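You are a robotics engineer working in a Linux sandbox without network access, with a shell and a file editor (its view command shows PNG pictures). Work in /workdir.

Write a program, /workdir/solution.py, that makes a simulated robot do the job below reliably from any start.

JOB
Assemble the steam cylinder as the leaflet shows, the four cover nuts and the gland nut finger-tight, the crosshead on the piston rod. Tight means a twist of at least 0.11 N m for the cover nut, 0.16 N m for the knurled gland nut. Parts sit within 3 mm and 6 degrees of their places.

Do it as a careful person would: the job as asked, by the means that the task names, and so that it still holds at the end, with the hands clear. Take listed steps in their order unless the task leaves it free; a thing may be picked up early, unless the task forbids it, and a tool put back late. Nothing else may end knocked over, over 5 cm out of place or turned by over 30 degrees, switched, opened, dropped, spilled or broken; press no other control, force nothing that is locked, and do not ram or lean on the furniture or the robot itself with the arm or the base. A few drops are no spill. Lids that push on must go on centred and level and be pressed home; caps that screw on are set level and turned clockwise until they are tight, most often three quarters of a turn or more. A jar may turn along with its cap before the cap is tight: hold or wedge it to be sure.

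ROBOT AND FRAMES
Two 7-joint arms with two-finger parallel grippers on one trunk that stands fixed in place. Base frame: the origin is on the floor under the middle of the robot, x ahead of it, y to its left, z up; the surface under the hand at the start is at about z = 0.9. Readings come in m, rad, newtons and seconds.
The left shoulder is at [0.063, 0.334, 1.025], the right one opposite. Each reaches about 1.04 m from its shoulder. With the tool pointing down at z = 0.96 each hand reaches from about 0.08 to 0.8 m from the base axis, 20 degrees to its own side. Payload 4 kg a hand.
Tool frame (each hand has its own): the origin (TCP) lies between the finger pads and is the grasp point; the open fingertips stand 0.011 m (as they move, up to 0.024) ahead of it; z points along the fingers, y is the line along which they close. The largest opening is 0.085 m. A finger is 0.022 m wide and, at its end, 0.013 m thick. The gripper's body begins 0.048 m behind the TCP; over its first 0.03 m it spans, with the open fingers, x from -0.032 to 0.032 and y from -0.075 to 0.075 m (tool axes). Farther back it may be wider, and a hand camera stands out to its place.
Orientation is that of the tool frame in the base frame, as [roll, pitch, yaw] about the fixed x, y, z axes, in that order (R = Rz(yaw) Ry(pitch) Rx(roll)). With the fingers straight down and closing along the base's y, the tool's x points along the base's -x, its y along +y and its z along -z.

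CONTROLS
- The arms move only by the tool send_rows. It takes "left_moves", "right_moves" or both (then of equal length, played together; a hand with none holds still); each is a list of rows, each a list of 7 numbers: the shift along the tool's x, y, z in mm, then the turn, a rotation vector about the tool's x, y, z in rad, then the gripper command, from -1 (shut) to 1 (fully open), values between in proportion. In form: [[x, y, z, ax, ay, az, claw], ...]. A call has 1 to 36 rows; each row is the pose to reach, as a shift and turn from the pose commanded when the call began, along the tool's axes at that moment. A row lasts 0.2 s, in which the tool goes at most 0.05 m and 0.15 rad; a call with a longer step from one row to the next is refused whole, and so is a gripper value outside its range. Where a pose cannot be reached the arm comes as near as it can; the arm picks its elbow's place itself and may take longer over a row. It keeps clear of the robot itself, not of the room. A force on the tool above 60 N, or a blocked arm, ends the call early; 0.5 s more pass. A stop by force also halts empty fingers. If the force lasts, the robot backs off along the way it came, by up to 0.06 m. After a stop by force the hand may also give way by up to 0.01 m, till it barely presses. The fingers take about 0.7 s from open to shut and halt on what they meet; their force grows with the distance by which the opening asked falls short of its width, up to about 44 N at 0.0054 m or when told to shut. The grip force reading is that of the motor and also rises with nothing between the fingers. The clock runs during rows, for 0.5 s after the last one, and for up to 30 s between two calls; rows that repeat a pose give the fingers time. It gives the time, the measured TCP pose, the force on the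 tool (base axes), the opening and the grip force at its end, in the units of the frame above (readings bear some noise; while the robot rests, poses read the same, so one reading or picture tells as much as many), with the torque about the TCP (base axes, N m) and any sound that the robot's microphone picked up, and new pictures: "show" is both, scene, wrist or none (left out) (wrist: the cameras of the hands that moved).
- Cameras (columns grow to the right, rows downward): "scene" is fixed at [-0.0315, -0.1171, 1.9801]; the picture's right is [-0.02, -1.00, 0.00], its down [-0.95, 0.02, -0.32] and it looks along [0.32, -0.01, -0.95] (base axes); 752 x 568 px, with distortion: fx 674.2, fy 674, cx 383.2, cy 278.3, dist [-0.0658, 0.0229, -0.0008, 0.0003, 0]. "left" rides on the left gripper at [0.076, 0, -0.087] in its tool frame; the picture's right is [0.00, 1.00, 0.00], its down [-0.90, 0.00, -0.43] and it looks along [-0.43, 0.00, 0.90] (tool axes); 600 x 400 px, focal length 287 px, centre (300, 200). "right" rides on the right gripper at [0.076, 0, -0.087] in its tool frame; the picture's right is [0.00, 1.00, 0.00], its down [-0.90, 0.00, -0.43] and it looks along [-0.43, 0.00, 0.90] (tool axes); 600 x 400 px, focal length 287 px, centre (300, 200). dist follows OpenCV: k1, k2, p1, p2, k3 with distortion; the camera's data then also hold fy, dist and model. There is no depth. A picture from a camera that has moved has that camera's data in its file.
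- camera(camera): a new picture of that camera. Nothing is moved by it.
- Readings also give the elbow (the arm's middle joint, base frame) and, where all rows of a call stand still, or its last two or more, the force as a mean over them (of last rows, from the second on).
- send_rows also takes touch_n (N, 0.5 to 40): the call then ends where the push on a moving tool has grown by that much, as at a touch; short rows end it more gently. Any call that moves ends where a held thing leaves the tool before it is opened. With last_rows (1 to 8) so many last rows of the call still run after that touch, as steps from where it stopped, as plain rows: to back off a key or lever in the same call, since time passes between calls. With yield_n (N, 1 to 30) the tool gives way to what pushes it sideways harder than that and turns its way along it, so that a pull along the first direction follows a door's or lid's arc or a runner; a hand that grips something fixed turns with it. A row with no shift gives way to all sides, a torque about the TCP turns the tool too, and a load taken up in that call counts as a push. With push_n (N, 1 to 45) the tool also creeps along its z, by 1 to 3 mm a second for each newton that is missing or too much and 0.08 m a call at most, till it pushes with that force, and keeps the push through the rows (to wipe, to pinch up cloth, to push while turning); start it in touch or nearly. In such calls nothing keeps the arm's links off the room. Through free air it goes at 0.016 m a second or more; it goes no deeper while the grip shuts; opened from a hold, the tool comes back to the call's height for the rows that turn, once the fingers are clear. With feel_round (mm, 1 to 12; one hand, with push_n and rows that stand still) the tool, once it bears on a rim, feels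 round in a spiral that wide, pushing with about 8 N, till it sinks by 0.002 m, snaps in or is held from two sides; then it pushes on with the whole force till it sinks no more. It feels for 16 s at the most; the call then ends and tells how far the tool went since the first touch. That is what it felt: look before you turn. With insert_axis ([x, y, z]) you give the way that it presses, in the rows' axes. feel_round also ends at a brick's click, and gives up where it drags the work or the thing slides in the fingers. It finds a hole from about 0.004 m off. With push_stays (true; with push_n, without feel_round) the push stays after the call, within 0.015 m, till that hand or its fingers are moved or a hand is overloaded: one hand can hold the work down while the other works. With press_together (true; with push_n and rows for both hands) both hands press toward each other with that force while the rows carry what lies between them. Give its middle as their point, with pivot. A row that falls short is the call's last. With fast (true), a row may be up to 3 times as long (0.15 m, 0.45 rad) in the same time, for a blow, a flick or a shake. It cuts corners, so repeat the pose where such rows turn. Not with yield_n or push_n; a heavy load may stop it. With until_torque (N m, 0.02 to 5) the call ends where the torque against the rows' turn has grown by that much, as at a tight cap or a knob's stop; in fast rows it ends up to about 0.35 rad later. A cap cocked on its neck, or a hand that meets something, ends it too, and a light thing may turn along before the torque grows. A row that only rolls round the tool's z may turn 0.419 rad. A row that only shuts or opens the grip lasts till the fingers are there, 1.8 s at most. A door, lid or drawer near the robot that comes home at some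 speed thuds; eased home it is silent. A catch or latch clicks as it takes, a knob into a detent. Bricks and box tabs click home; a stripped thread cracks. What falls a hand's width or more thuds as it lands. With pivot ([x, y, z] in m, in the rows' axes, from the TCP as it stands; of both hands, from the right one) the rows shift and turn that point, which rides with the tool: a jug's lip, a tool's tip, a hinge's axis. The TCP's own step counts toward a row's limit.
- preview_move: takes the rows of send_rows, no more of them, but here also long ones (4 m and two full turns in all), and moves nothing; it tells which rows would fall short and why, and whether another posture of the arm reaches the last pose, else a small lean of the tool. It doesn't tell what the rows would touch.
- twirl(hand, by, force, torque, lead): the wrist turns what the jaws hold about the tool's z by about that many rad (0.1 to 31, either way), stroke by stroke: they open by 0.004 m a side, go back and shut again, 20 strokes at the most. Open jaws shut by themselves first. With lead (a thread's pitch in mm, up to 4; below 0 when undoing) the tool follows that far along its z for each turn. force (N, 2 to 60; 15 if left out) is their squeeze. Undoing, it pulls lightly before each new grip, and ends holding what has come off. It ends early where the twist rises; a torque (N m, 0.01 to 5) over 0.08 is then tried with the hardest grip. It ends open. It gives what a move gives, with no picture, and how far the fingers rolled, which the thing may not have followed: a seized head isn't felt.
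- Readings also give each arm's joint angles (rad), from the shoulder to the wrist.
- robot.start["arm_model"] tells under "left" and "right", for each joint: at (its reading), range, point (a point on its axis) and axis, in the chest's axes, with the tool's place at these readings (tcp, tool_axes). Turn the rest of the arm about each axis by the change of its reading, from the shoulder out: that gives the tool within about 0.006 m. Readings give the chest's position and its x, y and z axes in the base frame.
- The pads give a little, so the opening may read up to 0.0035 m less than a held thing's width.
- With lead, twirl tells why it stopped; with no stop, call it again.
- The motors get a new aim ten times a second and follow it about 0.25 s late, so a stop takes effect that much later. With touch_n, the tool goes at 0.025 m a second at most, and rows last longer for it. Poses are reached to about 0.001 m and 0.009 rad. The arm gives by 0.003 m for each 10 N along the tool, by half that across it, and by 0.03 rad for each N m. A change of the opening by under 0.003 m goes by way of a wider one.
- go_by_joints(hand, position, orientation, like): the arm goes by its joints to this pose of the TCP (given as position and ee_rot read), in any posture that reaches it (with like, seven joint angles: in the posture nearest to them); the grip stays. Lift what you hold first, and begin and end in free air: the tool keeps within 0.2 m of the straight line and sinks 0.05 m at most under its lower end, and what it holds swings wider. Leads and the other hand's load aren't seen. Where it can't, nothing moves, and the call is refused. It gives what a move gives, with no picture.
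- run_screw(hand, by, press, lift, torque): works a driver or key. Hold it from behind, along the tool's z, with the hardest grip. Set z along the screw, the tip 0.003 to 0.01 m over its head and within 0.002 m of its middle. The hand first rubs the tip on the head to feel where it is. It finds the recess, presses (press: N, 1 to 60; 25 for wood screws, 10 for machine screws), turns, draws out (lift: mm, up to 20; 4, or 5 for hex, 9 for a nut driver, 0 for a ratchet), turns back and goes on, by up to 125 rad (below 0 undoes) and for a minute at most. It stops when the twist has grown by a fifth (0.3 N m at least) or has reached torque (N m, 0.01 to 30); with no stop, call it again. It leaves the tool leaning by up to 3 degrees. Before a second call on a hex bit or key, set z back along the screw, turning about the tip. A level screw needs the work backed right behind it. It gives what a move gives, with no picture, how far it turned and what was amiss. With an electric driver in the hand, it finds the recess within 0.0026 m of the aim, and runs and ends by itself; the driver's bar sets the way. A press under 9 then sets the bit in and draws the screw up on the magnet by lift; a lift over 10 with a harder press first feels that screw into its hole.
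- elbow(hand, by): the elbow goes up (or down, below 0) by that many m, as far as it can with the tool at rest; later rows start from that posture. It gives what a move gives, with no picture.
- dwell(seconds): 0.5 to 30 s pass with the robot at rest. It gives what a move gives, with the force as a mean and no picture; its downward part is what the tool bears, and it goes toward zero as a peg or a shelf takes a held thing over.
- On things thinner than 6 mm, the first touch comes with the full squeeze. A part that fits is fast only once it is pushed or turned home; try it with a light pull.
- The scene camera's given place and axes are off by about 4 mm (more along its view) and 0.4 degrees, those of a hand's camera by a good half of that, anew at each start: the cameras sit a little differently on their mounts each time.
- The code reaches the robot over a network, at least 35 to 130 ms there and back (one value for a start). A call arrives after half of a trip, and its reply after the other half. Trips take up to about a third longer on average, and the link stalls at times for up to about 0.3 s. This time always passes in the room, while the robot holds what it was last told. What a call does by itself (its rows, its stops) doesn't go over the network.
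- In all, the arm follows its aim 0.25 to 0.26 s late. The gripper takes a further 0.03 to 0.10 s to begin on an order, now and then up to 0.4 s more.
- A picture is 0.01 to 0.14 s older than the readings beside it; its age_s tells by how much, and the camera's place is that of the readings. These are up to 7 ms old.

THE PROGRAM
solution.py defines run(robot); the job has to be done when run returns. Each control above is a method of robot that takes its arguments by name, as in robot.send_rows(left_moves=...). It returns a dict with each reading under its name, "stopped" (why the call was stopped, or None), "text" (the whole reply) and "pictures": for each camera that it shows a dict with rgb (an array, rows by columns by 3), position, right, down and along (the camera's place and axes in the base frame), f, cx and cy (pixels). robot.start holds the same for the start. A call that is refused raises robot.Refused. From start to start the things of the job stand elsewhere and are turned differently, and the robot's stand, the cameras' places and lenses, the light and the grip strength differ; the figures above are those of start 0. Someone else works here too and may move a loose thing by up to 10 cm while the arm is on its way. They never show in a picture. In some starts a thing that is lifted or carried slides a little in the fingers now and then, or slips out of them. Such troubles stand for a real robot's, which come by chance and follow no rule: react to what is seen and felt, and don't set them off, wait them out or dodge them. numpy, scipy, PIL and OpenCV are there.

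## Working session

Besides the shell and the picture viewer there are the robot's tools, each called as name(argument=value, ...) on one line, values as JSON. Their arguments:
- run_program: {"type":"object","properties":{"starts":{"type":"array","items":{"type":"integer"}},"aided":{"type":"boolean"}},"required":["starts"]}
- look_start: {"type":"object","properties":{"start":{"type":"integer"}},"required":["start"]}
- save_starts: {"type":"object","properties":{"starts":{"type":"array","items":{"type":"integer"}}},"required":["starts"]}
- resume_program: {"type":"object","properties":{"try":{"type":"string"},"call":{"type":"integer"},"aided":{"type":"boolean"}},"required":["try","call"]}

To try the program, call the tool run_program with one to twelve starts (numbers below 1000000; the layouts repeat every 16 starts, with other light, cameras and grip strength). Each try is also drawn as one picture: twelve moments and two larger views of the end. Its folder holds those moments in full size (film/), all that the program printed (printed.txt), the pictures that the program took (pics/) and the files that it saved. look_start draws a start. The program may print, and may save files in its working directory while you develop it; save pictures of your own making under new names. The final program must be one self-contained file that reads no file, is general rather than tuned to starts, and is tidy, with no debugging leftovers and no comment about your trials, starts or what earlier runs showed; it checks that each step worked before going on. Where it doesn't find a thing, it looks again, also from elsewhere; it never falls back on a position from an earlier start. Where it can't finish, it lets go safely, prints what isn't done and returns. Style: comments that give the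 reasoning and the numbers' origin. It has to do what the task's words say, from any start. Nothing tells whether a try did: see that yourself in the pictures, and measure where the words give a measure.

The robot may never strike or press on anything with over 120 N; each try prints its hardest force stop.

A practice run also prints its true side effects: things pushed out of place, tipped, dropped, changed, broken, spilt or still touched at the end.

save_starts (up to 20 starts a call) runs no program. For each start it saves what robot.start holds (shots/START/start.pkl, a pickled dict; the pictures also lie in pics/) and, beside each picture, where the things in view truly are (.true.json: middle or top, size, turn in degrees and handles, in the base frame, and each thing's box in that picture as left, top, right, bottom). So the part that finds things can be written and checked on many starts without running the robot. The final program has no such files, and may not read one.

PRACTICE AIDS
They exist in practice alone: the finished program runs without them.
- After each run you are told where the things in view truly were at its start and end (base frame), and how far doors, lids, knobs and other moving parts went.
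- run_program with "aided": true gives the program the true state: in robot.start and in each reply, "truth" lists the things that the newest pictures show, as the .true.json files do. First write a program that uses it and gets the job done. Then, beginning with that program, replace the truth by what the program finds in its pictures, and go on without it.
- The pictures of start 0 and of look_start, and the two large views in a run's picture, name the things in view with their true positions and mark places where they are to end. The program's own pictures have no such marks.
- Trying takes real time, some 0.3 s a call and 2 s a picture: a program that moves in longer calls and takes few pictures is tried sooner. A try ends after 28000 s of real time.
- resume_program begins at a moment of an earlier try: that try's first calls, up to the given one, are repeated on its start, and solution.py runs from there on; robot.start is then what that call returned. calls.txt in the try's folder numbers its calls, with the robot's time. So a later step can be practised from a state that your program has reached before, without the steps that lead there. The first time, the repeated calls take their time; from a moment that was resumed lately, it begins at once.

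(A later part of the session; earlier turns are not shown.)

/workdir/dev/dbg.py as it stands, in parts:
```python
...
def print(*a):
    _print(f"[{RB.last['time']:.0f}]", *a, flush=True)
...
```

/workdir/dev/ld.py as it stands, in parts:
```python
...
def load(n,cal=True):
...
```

```bash
cd /workdir; cat > /tmp/b.py <<'E'
import pickle,glob,numpy as np
D=sum((pickle.load(open(f,'rb')) for f in glob.glob('/tmp/feat0*.pkl')),[])
np.set_printoptions(precision=2,suppress=True,linewidth=200)
import collections
G=collections.defaultdict(list)
for kind,run,k,r,name,lean,f,o in D: G[(name,kind,'lean' if 8<lean<172 else 'flat')].append(f+o[:3])
for k in sorted(G):
    a=np.array(G[k]); q=(0,.1,.5) if k[1]=='T' else (1,.9,.5)
    print(k,len(a),' '.join(f'{n} {np.quantile(a[:,i],q)}' for i,n in((0,'score'),(1,'e2'),(2,'e3'),(5,'old'))))
print()
seen=set()
for kind,run,k,r,name,lean,f,o in D:
    if (kind=='T' and 8<lean<172 or kind=='G' and f[2]>.42) and r[:14] not in seen: seen.add(r[:14]); print(kind,run[4:],k,r,np.array(f),'old',np.array(o[:3]))
E
python3 /tmp/b.py
```

```text
('back cover', 'T', 'flat') 1 score [0.7 0.7 0.7] e2 [0.69 0.69 0.69] e3 [0.69 0.69 0.69] old [0.58 0.58 0.58]
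('cover nut', 'G', 'flat') 7 score [0.78 0.78 0.56] e2 [0.72 0.71 0.49] e3 [0.74 0.74 0.49] old [0.16 0.12 0.05]
('cover nut', 'G', 'lean') 89 score [0.7  0.59 0.48] e2 [0.36 0.19 0.06] e3 [0.37 0.22 0.12] old [0.66 0.4  0.29]
('cover nut', 'T', 'flat') 32 score [0.59 0.62 0.68] e2 [0.54 0.57 0.64] e3 [0.56 0.59 0.66] old [0.01 0.02 0.04]
('cover nut', 'T', 'lean') 32 score [0.24 0.35 0.67] e2 [0.12 0.24 0.63] e3 [0.1  0.21 0.63] old [0.06 0.07 0.08]
('crosshead', 'G', 'flat') 1 score [0.5 0.5 0.5] e2 [0.19 0.19 0.19] e3 [0.17 0.17 0.17] old [0.09 0.09 0.09]
('crosshead', 'G', 'lean') 8 score [0.49 0.49 0.46] e2 [0.2  0.19 0.14] e3 [0.21 0.21 0.15] old [0.35 0.34 0.28]
('crosshead', 'T', 'flat') 11 score [0.6  0.62 0.62] e2 [0.54 0.57 0.58] e3 [0.54 0.56 0.59] old [0.04 0.04 0.67]
('crosshead', 'T', 'lean') 3 score [0.71 0.71 0.72] e2 [0.64 0.65 0.68] e3 [0.66 0.66 0.69] old [0.05 0.05 0.05]
('gland nut', 'G', 'lean') 68 score [0.64 0.58 0.49] e2 [0.43 0.2  0.08] e3 [0.35 0.25 0.15] old [0.42 0.36 0.26]
('gland nut', 'T', 'flat') 3 score [0.69 0.7  0.73] e2 [0.67 0.68 0.71] e3 [0.68 0.69 0.72] old [0.02 0.03 0.07]
('gland nut', 'T', 'lean') 7 score [0.45 0.59 0.7 ] e2 [0.36 0.52 0.66] e3 [0.36 0.54 0.67] old [0.07 0.08 0.09]
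('neck bush', 'T', 'flat') 9 score [0.67 0.68 0.77] e2 [0.65 0.65 0.73] e3 [0.65 0.66 0.74] old [0.03 0.04 0.06]
('packing ring', 'G', 'flat') 1 score [0.46 0.46 0.46] e2 [0.32 0.32 0.32] e3 [0.31 0.31 0.31] old [0.22 0.22 0.22]
('packing ring', 'G', 'lean') 76 score [0.71 0.54 0.46] e2 [0.48 0.22 0.09] e3 [0.35 0.24 0.16] old [0.54 0.38 0.27]
('packing ring', 'T', 'flat') 22 score [0.66 0.73 0.84] e2 [0.62 0.7  0.81] e3 [0.59 0.66 0.81] old [0.02 0.04 0.06]

T start9 65 nut[-35, -234, 7]T19 [0.58 0.54 0.56 2.17 3.  ] old [0.46 0.36 0.37]
T start9 77 nut[-27, -20, 121]T90 [0.51 0.48 0.48 6.94 4.  ] old [0.1  0.06 0.08]
T start9 81 nut[-28, -20, 122]T98 [0.53 0.46 0.45 6.28 4.  ] old [0.11 0.08 0.09]
T start9 116 nut[-36, -235, 7]T23 [0.54 0.49 0.5  2.67 4.  ] old [0.42 0.31 0.32]
T start9 141 nut[-36, -234, 7]T27 [0.51 0.46 0.46 2.06 3.  ] old [0.46 0.35 0.35]
T start9 256 nut[-1, -10, 156]T48 [0.68 0.65 0.66 9.72 4.  ] old [0.08 0.05 0.06]
T start9 307 nut[-2, -10, 156]T49 [0.7  0.66 0.66 5.74 3.  ] old [0.08 0.05 0.06]
T start2 102 nut[-121, -115, 8]T15 [0.63 0.6  0.61 3.19 4.  ] old [0.11 0.07 0.07]
T start13 38 nut[11, 60, 204]T31 [0.31 0.12 0.1  5.39 2.  ] old [0.11 0.07 0.06]
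T start13 38 nut[44, 42, 201]T41 [0.24 0.16 0.17 5.84 2.  ] old [0.14 0.04 0.06]
T start13 38 nut[60, 73, 198]T31 [0.29 0.2  0.18 4.9  2.  ] old [0.14 0.07 0.04]
T start13 38 nut[29, 92, 199]T44 [0.33 0.22 0.19 5.   2.  ] old [0.17 0.07 0.07]
T start13 42 nut[82, -9, 9]T42 [0.67 0.61 0.61 2.62 4.  ] old [0.12 0.02 0.03]
G start13 95 nut[8, 136, 4]T0 [0.77 0.71 0.73 2.82 4.  ] old [0.03 0.01 0.01]
G start13 95 nut[-59, 110, 4]T0 [0.57 0.5  0.5  3.16 4.  ] old [0.1  0.07 0.07]
G start13 95 nut[76, 133, 4]T0 [0.54 0.47 0.48 2.63 4.  ] old [0.05 0.02 0.02]
G start13 95 nut[-58, 109, 4]T0 [0.56 0.49 0.49 3.16 4.  ] old [0.1  0.06 0.07]
G start13 95 nut[78, 134, 4]T0 [0.53 0.48 0.48 2.63 4.  ] old [0.05 0.02 0.02]
T start13 137 nut[47, 18, 121]T89 [0.7  0.68 0.69 7.22 4.  ] old [0.07 0.04 0.04]
T start13 145 nut[47, 19, 121]T87 [0.74 0.72 0.72 4.99 3.  ] old [0.07 0.04 0.05]
T start13 220 nut[48, 18, 121]T98 [0.69 0.66 0.66 5.75 4.  ] old [0.06 0.04 0.04]
T start13 357 nut[-18, 42, 127]T20 [0.78 0.75 0.76 7.82 4.  ] old [0.1  0.06 0.06]
T start13 403 nut[-18, 41, 127]T20 [0.77 0.75 0.73 5.75 4.  ] old [0.09 0.05 0.06]
T start13 415 crosshead[-162, 157, 12]T89 [0.72 0.68 0.69 1.7  4.  ] old [0.06 0.03 0.03]
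T start13 421 crosshead[-161, 157, 12]T89 [0.74 0.69 0.71 3.34 4.  ] old [0.05 0.03 0.03]
T start13 426 crosshead[-163, 155, 13]T89 [0.71 0.64 0.66 3.34 4.  ] old [0.05 0.03 0.03]
```

```bash
cd /workdir; ls; ls dev src; wc -l src/*.py; cat /tmp/feat.py
```

```text
__pycache__
data
dev
pics
runs
shots
solution.py
src
start0
v
dev:
build.sh
cal.py
collect.py
crops.py
dbg.py
e1.py
e2.py
e3.py
e4.py
e5.py
e6.py
e7.py
e8.py
ed.py
fake.py
last.sh
ld.py
lg.py
lib0.py
lib1.py
lib2.py
meas.py
mont.py
p.py
par.sh
src_021
src_023
stock.py
t_all.py
t_big.py
t_cal.py
t_cal2.py
t_crop.py
t_dim.py
t_drag.py
t_grasp.py
t_grasp2.py
t_hand.py
t_inhand.py
t_list.py
t_or.py
t_pics.py
t_plan.py
t_rand.py
t_roll.py
t_small.py
t_why.py
x1.py
x2.py
x3.py
x4.py

src:
a_head.py
b_shapes.py
c_view.py
c_wfit.py
d_arm.py
e_grasp.py
f_station.py
g_job.py
   115 src/a_head.py
   287 src/b_shapes.py
   190 src/c_view.py
   166 src/c_wfit.py
   324 src/d_arm.py
   174 src/e_grasp.py
   346 src/f_station.py
   274 src/g_job.py
  1876 total
exec(open('/workdir/dev/stock.py').read())
def feats(thing,views,bench):
    body=carried(thing.frame,thing.shape.skin[::7]); shares={v:v.shows(body).mean() for v in views}
    M=np.zeros((3,3));M0=np.zeros((3,3)); per=[]; w2=[]; tot=W=0
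    for view in sorted(views,key=lambda v:-v.sharpness(thing.middle)*shares[v])[:6]:
        if shares[view]==0: continue
        p,t=thing.shape.outline(within(thing.frame,view.eye)); p=carried(thing.frame,p); t=t@thing.frame[:3,:3].T
        s=view.shows(p); s[s]=~bench.hides(p[s],view.eye,but=[thing])
        if s.mean()<=.15: continue
        p,t=p[s],t[s]; worth=view.sharpness(thing.middle)*s.mean()
        px,n=view.edge_normals(p,t); _,sure=view.nearest_edges(px,n,1)
        pull=unit(((view.project(p+MM*np.eye(3)[:,None])-px)*n).sum(-1).T)
        M+=worth*(pull.T*sure)@pull/len(p); M0+=worth*pull.T@pull/len(p); per.append(sure.mean()); tot+=worth*sure.mean(); W+=worth
        a=(n.T*sure)@n; b=n.T@n+np.eye(2)*.01; w2.append(worth*np.linalg.eigvals(np.linalg.solve(b,a)).real.min())
    if not per: return [0,0,0,0,0]
    R=np.eye(3)*.02*W
    e3=np.linalg.eigvals(np.linalg.solve(M0+R,M+R*tot/W)).real.min()*W/(W+.15)
    return [tot/(W+.15),sum(w2)/(W+.15),e3,W,len(per)]
out=[]
for run in sys.argv[1:]:
    old=None; seenk=set()
    for k in dumps(run):
        j,V,args=stock(run,k); b=j.bench; T=truths(V)
        key=(tuple(np.round(args[0][:2]/.04)),tuple(sorted(tuple(np.round(np.array(t['centre'])/.01)) for t in T)))
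        if len(V)>6 or key in seenk: continue
        seenk.add(key)
        if len(seenk)%2 and all(t['tilt'] in(0,180) for t in T): continue
        old=old or survey_views(run,j)
        for v in old: v.lens=j.left.lens if np.allclose(v.lens.mount,j.left.lens.mount) else j.right.lens
        b.things[:]=[t for t in b.things if t.shape not in PARTS or t in j.fitted]
        true=[]
        for t in T:
            c=np.array(t['centre']); sh=SH[t['name']]
            if c[2]<.9 or any(length(f.middle-c)<.012 for f in j.fitted) : continue
            if t['tilt'] in (0,180) or sh.reach>.05: th=fit_near(sh,np.r_[c[:2],t['foot_top_z'][0]],.002,V,b)
            else:
                R=np.array([turn(heading(a*DEG)*t['tilt']*DEG)@turn((a+y)*DEG*Z) for a in range(0,360,10) for y in range(0,max(1,int(sh.period/DEG)),15)])
                ths=[refine(Thing(sh,pose(c-r@sh.middle,r)),V,b,LEANING) for r in R[np.argsort(-np.array([rough_scores(sh,r[None],(c-sh.depth(r)*Z)[None],V,b,1.2*MM)[0,0] for r in R]))[:4]]]
                th=max(ths,key=lambda x:x.score)
            if length(th.middle-c)>.005: th=Thing(sh,pose(c-sh.middle),0)
            true.append((th,t))
        b.things+=[th for th,_ in true]
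        for th,t in true:
            if (np.abs(th.middle-args[0])[:2]<args[1]).all() and th.score>0: out.append(('T',run,k,rel(j,th),th.shape.name,lean_of(th.frame)/DEG,feats(th,V,b),feats(th,old,b)))
        for sh in (NUT,RING,GLAND,CROSSHEAD)[len(seenk)%2::2]:
            step=np.clip(sh.reach/6,2*MM,6*MM)
            for rot,st in ((upright(sh,30*DEG),step),(leaning(sh,1),1.7*step)):
                for pl in itertools.islice(peaks(sh,rot,b.vacant(args[0],args[1],st),V,b,st),3):
                    th=fit_near(sh,pl,st,V,b)
                    if th.score>.42 and all(length(th.middle-x.middle)>.012 for x,_ in true): out.append(('G',run,k,rel(j,th),sh.name,lean_of(th.frame)/DEG,feats(th,V,b),feats(th,old,b)))
pickle.dump(out,open(f'/tmp/feat{sys.argv[1]}.pkl','wb'))
```

```bash
cd /workdir; cat src/a_head.py src/b_shapes.py
```

```text
"""Assemble the steam cylinder in the order of its leaflet.

Gasket, piston, back cover, four cover nuts, neck bush, two packing rings, gland nut, crosshead.

Everything is found with the hand cameras, by fitting the edges of a model of each thing to the
pictures. The left hand does the fitting; the right hand passes it what lies beyond its reach.
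Units are m, rad, N and N m, save in the models, which are written in mm. A pose is a 4 x 4 matrix.
"""
import functools
import itertools

import cv2
import numpy as np
from scipy.optimize import least_squares
from scipy.spatial.transform import Rotation

MM = 0.001
DEG = np.pi / 180
X, Y, Z = np.eye(3)
FINGERS_DOWN = np.diag([-1.0, 1.0, -1.0])
BENCH_HEIGHT = 0.9      # from the brief; the cameras are calibrated against it


class Trouble(Exception):
    """A step did not work out; the message says what was seen or felt. `place` is where
    things may no longer lie as believed."""

    def __init__(self, message, place=None):
        super().__init__(message)
        self.place = place


class Hopeless(Exception):
    """Trying again would not help."""


# ---------------------------------------------------------------------------------- geometry

def turn(vector):
    return cv2.Rodrigues(np.asarray(vector, float))[0]


def turn_between(before, after):
    """The rotation vector, in the axes of `before`, that takes one pose to the other."""
    return Rotation.from_matrix(before[:3, :3].T @ after[:3, :3]).as_rotvec()


def pose(position=(0, 0, 0), rotation=np.eye(3)):
    matrix = np.eye(4)
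    matrix[:3, :3], matrix[:3, 3] = rotation, position
    return matrix


def spun(angle):
    return pose(rotation=turn(angle * Z))


def shifted(frame, shift):
    return pose(frame[:3, 3] + shift, frame[:3, :3])


def backed(frame, distance):
    """The tool's pose, drawn back along its fingers."""
    return frame @ pose(-distance * Z)


def carried(frame, points):
    return points @ frame[:3, :3].T + frame[:3, 3]


def within(frame, points):
    return (points - frame[:3, 3]) @ frame[:3, :3]


def length(vectors):
    return np.sqrt(np.einsum("...i,...i", vectors, vectors))


def unit(vectors):
    return vectors / np.maximum(length(vectors), 1e-12)[..., None]


def heading(angle):
    return np.stack([np.cos(angle), np.sin(angle), np.zeros_like(angle)], -1)


def wrapped(angle, period=2 * np.pi):
    return (angle + period / 2) % period - period / 2


def yaw_of(frame):
    return np.arctan2(frame[1, 0], frame[0, 0])


def lean_of(frame):
    """The angle between a frame's z and straight up."""
    return np.arccos(np.clip(frame[2, 2], -1, 1))


def pointed(frame, direction):
    """The frame, turned by the shortest way until its z lies along `direction`."""
    axis = np.cross(frame[:3, 2], direction)
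    angle = np.arctan2(length(axis), frame[:3, 2] @ direction)
    return pose(frame[:3, 3], turn(unit(axis) * angle) @ frame[:3, :3])


def lattice(xs, ys, zs):
    return np.stack(np.meshgrid(xs, ys, zs, indexing="ij"), -1).reshape(-1, 3)


def spread(half, step):
    """Evenly spaced values from -half to half, at most `step` apart."""
    return np.linspace(-half, half, int(np.ceil(2 * half / step - 1e-6)) + 1)


# ------------------------------------------------------------------------------------ models

class Piece:
    """A box, a round bar or a hexagon bar along its own z. Sizes are given in mm."""

    def __init__(self, kind, half, centre, rotation=np.eye(3), seen=True):
        self.kind, self.seen = kind, seen   # unseen: an obstacle, but its edges are not fitted
        self.half = np.array(half) * MM
        self.frame = pose(np.array(centre) * MM, rotation)
        self.edges = [self._placed(*edge) for edge in self._edges()] if seen else []

    def distance(self, points):
        """Distance to the surface, below zero inside; off a corner it is a little too short."""
        points = np.abs(within(self.frame, points))
        x, y, z = points[..., 0], points[..., 1], points[..., 2]
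        if self.kind == "box":
            across = np.maximum(x - self.half[0], y - self.half[1])
        elif self.kind == "round":
            across = np.sqrt(x * x + y * y) - self.half[0]
        else:
            across = np.maximum(x, 0.5 * x + 0.866 * y) - self.half[0]
        return np.maximum(across, z - self.half[2])

    def _placed(self, points, tangents):
        return carried(self.frame, points), tangents @ self.frame[:3, :3].T

    @staticmethod
    def _line(a, b):
        count = int(np.clip(length(b - a) / (3 * MM), 1, 24))
        along = (np.arange(count)[:, None] + 0.5) / count
        return a + (b - a) * along, np.tile(unit(b - a), (count, 1))

    def _edges(self):
        hx, hy, hz = self.half
        if self.kind == "round":
            count = int(np.clip(hx / MM * 2.5, 16, 56))
            angles = np.arange(count) * 2 * np.pi / count
            return [(hx * heading(angles) + z * Z, heading(angles + np.pi / 2)) for z in (-hz, hz)]
        if self.kind == "box":
            corners = np.array([[hx, hy, 0], [-hx, hy, 0], [-hx, -hy, 0], [hx, -hy, 0]])
        else:
            corners = hx / 0.866 * heading(np.arange(30, 390, 60) * DEG)
        rims = [self._line(a + z * Z, b + z * Z)
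                for a, b in zip(corners, np.roll(corners, 1, 0)) for z in (-hz, hz)]
        return rims + [self._line(a - hz * Z, a + hz * Z) for a in corners]

    def flanks(self, eye):
        """The two lines along a round bar at which it ends, seen from `eye`."""
        eye = within(self.frame, eye)
        radius, _, hz = self.half
        if self.kind != "round" or not self.seen or hz < 2 * MM or length(eye[:2]) <= radius:
            return []
        angles = np.arctan2(eye[1], eye[0]) + np.array([-1, 1]) * np.arccos(radius / length(eye[:2]))
        return [self._placed(*self._line(a - hz * Z, a + hz * Z)) for a in radius * heading(angles)]


def bar(radius, bottom, top, at=(0, 0), kind="round", seen=True):
    return Piece(kind, (radius, radius, (top - bottom) / 2), (*at[:2], (top + bottom) / 2), seen=seen)


def block(xs, ys, zs, seen=True):
    spans = np.array([xs, ys, zs], float)
    return Piece("box", np.abs(spans[:, 1] - spans[:, 0]) / 2, spans.mean(1), seen=seen)


def skin(piece, step):
    """Points spread over the surface of a piece."""
    points = lattice(*[spread(h, step) for h in piece.half])
    points = points[(np.abs(points) > piece.half - 1e-9).any(1)]
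    if piece.kind != "box":
        points[:, :2] *= (piece.half[0] / np.maximum(length(points[:, :2]), piece.half[0]))[:, None]
    return carried(piece.frame, points)


class Shape:
    """Solid pieces less holes. The origin is the middle of the underside, z is up."""

    # Steps along a line of sight, close at first so as not to skip the 2 mm gasket.
    SIGHT = np.r_[0.8, 1.6, 3, 5, 7.5, 10, 14, 19, 25, 32, 40:150:10] * MM

    def __init__(self, name, solids, holes=(), decks=0, period=0, tilts=(), flips=False):
        self.name, self.solids, self.holes = name, solids, holes
        self.flips = flips                  # it can stand on its head, and then looks different
        self.period = period * DEG          # the turn after which it looks the same; 0 if round
        self.tilts = np.array(tilts) * DEG  # how it may lean on an edge or lie on its side
        self.decks = solids[:decks]         # the first so many pieces are flat enough to lie on
        self.skin = np.vstack([skin(piece, max(4 * MM, piece.half.max() / 5)) for piece in solids])
        corners = np.vstack([carried(piece.frame, lattice(*[(-h, h) for h in piece.half]))
                             for piece in solids])
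        self.height = corners[:, 2].max()
        self.middle = (corners.min(0) + corners.max(0)) / 2
        self.half = corners.max(0) - self.middle
        self.reach = length(corners - self.middle).max()
        # Let go at a lean up to two thirds of that at which it would topple, it comes to stand.
        self.rights = 0.65 * np.arctan2(solids[0].half[0], self.middle[2])
        self._outlines = {}

    def distance(self, points):
        """Distance to the solid pieces, as if they had no holes."""
        return np.min([piece.distance(points) for piece in self.solids], 0)

    def outline(self, eye):
        """Points on the edges that can be seen from `eye`, and the edges' directions there."""
        edges = [edge for piece in self.solids for edge in piece.edges + piece.flanks(eye)]
        edges += [edge for hole in self.holes for edge in hole.edges]
        points, tangents = (np.vstack(column) for column in zip(*edges))
        sight = points + unit(eye - points) * self.SIGHT[self.SIGHT < 2 * self.reach, None, None]
        # A hole is made 0.5 mm wider, so that it leaves no skin where it ends flush with a face.
        gaps = np.max([self.distance(sight)] + [0.5 * MM - hole.distance(sight) for hole in self.holes], 0)
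        clear = gaps.min(0) > -0.25 * MM
        return points[clear], tangents[clear]

    def rough_outline(self, direction):
        """Forty points of the outline from about that direction, remembered, for searching."""
        key = tuple(np.round(direction * 5).astype(int))
        if key not in self._outlines:
            points, tangents = self.outline(self.middle + 0.3 * unit(np.array(key, float)))
            keep = np.linspace(0, len(points) - 1, 40).astype(int)
            self._outlines[key] = np.stack([points[keep] - self.middle, tangents[keep]])
        return self._outlines[key]

    def depth(self, rotations):
        """How far the middle is above the lowest point, for each way of being turned."""
        return -((self.skin - self.middle) @ np.asarray(rotations)[..., 2, :].T).min(0)


# All sizes were measured on the things themselves, in calibrated pictures and with the fingers.
STUDS = 50 * heading(np.array([45, 135, 225, 315]) * DEG)      # mm from the cylinder's axis
SHEET_SLOPE = 62 * DEG
CYLINDER = Shape(
    "cylinder",
    [bar(62, 88, 100), block((-75, 75), (-75, 75), (0, 10)), block((-74, -68), (-35, 35), (22, 85)),
     bar(43, 10, 88, seen=False), bar(62, 10, 22, seen=False),
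     block((-68, -30), (-30, 30), (26, 81), seen=False)]
    + [bar(4.6, 100, 127, stud) for stud in STUDS]
    + [Piece("box", (24, 9, 9), (*corner * 78, 19), turn(45 * DEG * Z), seen=False)    # two clamps
       for corner in heading(np.array([45, 225]) * DEG)[:, :2]]
    + [bar(9, 10, 37, corner * 73, seen=False) for corner in heading(np.array([45, 225]) * DEG)],
    [bar(30.2, 22, 98), bar(32.2, 98, 100)], decks=2)
LEAFLET = Shape(
    "leaflet",
    [Piece("box", (148.5, 210, 1), (71, 0, 133), turn(-SHEET_SLOPE * Y)), block((2, 192), (-210, 210), (0, 2)),
     Piece("box", (125, 205, 18), (97, 0, 135), turn(-SHEET_SLOPE * Y), seen=False),
     block((12, 190), (-205, 205), (0, 18), seen=False),
     block((40, 190), (-205, 205), (0, 60), seen=False), block((135, 190), (-105, 105), (0, 250), seen=False)])
BOARD = Shape("peg board", [block((-55, 55), (-115, 115), (0, 8))]
              + [bar(4.2, 8, 12, peg) for peg in lattice((-27, 27), (-78, -26, 26, 78), 0)], decks=1)
# These have their fixed places round the cylinder, and are given in its frame.
BYSTANDERS = [Shape("vice", [block((-205, -73), (355, 530), (0, 25)), block((-280, -50), (390, 490), (0, 135))]),
              Shape("dish", [bar(72, 0, 45, (320, 170))]),
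              Shape("ink pad and stamp", [block((238, 322), (-330, -110), (0, 80))]),
              Shape("lamp", [bar(95, 300, 470, (100, -645)), block((100, 400), (-790, -620), (0, 520))]),
              Shape("wall with its tools", [block((390, 490), (-600, 500), (0, 700))])]
# The gasket lies on two rails, 68 mm long, and may be up to 14 mm off their middle.
STAND = Shape("gasket stand", [block((-48, 48), (-56, 56), (0, 4))]
              + [block((-48, 48), (side * 44, side * 56), (0, 14)) for side in (-1, 1)], decks=1)
GASKET = Shape("gasket", [bar(62, 0, 2)], [bar(31.3, 0, 2)] + [bar(5.8, 0, 2, stud) for stud in STUDS],
               period=90, tilts=(8,))
PISTON = Shape("piston", [bar(30, 0, 23.3), bar(7, 23.3, 141), bar(5, 141, 145, seen=False)],
               tilts=(10, 101.6))
COVER = Shape("back cover", [bar(61.8, 3, 15), bar(17, 15, 44.2), bar(29, 0, 3, seen=False)],
              [bar(12.2, 19, 44.2)] + [bar(5.8, 3, 15, stud) for stud in STUDS],
              decks=1, period=90, tilts=(7,))
LEANS = (20, 35, 50, 65, 90)
NUT = Shape("cover nut", [bar(8.3, 0, 7.5, kind="hexagon")], [bar(5.2, 0, 7.5)], period=60, tilts=LEANS)
BUSH = Shape("neck bush", [bar(11.8, 0, 8.3)], [bar(7.8, 0, 8.3)], tilts=LEANS)
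RING = Shape("packing ring", [bar(11.8, 0, 7.3)], [bar(7.6, 0, 7.3)], tilts=LEANS)
GLAND = Shape("gland nut", [bar(22.3, 0, 14.6)], [bar(7.6, 10, 14.6), bar(17.2, 0, 10)],
              tilts=(15, 30, 90, 150, 165), flips=True)
CROSSHEAD = Shape(
    "crosshead",
    [bar(12.8, 0, 17), block((-17.3, 17.3), (-11, 11), (17, 50))]
    + [block((side * 17.3, side * 21.8), (-12.6, 12.6), (14.5, 53.7)) for side in (-1, 1)],
    [bar(7.2, 0, 16), Piece("round", (4, 4, 11), (0, 0, 35), turn(90 * DEG * X))],
    period=180, tilts=(45, 60, 75, 90), flips=True)


def fingertip(opening):
    """How far the fingertips stand ahead of the TCP: they swing on links 57 mm long, from 24.4 mm
    at an opening of 11 mm back to 11 mm when open (measured by touching the bench)."""
    return (24.4 - 57.15 + np.sqrt(57.15 ** 2 - (opening / MM / 2 - 5.5) ** 2)) * MM


TIP_HALF, TIP_THICK = 11, 7.3      # mm; the thickness was measured by touching the bench aslant


def finger_pieces(opening):
    """The fingers with their knuckles and links, in the tool frame; the pads and their backs come first."""
    half, tip, fingers, links = opening / MM / 2, fingertip(opening) / MM, [], []
    for side in (-1, 1):
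        link = np.array([0, side * (half + 8), tip - 45]), np.array([0, side * 13, -77])
        slant = pointed(pose(), unit(link[0] - link[1]))[:3, :3]
        fingers += [block((-TIP_HALF, TIP_HALF), (side * half, side * (half + TIP_THICK)), (tip - 5, tip)),
                    block((-TIP_HALF, TIP_HALF), (side * half, side * (half + 13)), (tip - 40, tip - 5))]
        links += [block((-14, 14), (side * (half + 2), side * (half + 32)), (tip - 58, tip - 41)),
                  Piece("box", (20, 6, 34), np.mean(link, 0), slant),
                  block((-14, 14), (side * 56, side * 76), (-92, -33))]
    return fingers + links


# The gripper's body widens toward the wrist; then come a box on its back and the two cameras.
HAND = [block((-25, 25), (-25, 25), (-62, -48)), block((-32, 32), (-38, 38), (-78, -62)), bar(38, -250, -78),
        bar(46, -350, -250), block((-52, -28), (-20, 20), (-118, -83)),
        block((61, 96), (-16, 16), (-110, -84)), block((30, 72), (-46, 46), (-163, -136))]


@functools.lru_cache(16)
def hand_points(opening, shut=None):
    """Points on the hand, and on its fingers when `shut`, as rows of x, y, z and the room to leave.
    That grows from nothing at the tips, which must come close, by 2 mm for each 100 mm behind them."""
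    pieces = finger_pieces(opening)
    fingers = pieces[:4] + (finger_pieces(shut)[:4] if shut is not None else [])
    points = np.vstack([skin(piece, 7.5 * MM) for piece in fingers]
                       + [skin(piece, max(12 * MM, piece.half.max() / 4)) for piece in pieces[4:] + HAND])
    return np.c_[points, 0.02 * (fingertip(opening) - points[:, 2])]


class Thing:
    """Something on the bench, and where it was last seen."""

    def __init__(self, shape, frame, score=1.0):
        self.shape, self.frame, self.score = shape, frame, score

    @property
    def middle(self):
        return carried(self.frame, self.shape.middle)

    def distance(self, points):
        return self.shape.distance(within(self.frame, points))


class Bench:
    """The bench top and the things known to stand on it."""

    def __init__(self):
        self.height = BENCH_HEIGHT
        self.things = []
        # Loose things may have been moved: the hands cross the bench above the tallest of them.
        self.headroom = self.height + PISTON.height + 0.015

    def distance(self, points, but=(), near=0.02):
        """Distance from each point to the nearest thing; exact up to `near`."""
        gaps = points[..., 2] - self.height
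        rows = np.ascontiguousarray(points.reshape(-1, 3).T)
        low, high = rows.min(1, initial=np.inf), rows.max(1, initial=-np.inf)
        for thing in self.things:
            middle, half = thing.middle, np.abs(thing.frame[:3, :3]) @ thing.shape.half + near
            if thing not in but and (low < middle + half).all() and (high > middle - half).all():
                close = (np.abs(rows - middle[:, None]) < half[:, None]).all(0).reshape(gaps.shape)
                gaps[close] = np.minimum(gaps[close], thing.distance(points[close]))
        return gaps

    def ground(self, places, but=()):
        """The places, each put on the bench or on the highest flat face above it."""
        places = places * (1, 1, 0) + self.height * Z
        for thing in self.things:
            for deck in thing.shape.decks if thing not in but else ():
                middle = carried(thing.frame, deck.frame[:3, 3])
                over = deck.distance(within(thing.frame, places * (1, 1, 0) + middle * Z)) < 0
                places[over, 2] = np.maximum(places[over, 2], middle[2] + deck.half[2])
        return places

    def vacant(self, middle, half, step):
        """Places `step` apart, within `half` (x, y) of the middle, on which something could lie."""
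        places = self.ground(middle + lattice(spread(half[0], step), spread(half[1], step), 0))
        return places[self.distance(places + 5 * MM * Z, near=4 * MM) > 3.5 * MM]

    def clearance(self, frames, cloud, but=()):
        """For each pose of the tool, the least room round a cloud of points that rides with it."""
        frames = np.asarray(frames)
        points = cloud[:, :3] @ frames[:, :3, :3].transpose(0, 2, 1) + frames[:, None, :3, 3]
        return (self.distance(points, but) - cloud[:, 3]).min(1)

    def hides(self, points, eye, but=()):
        """Whether something stands between each point and the eye."""
        ways, hidden = unit(eye - points), np.zeros(len(points), bool)
        for thing in self.things:
            if thing not in but and thing.shape.height > 0.011:
                nearest = np.maximum(((thing.middle - points) * ways).sum(1), 0)[:, None]
                close = ~hidden & (length(points + ways * nearest - thing.middle) < thing.shape.reach)
                if close.any():
                    steps = nearest[close] + spread(thing.shape.reach, thing.shape.reach / 9)
                    sight = points[close, None] + ways[close, None] * np.maximum(steps, 0.012)[..., None]
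                    hidden[close] = thing.distance(sight).min(1) < 0
        return hidden
```

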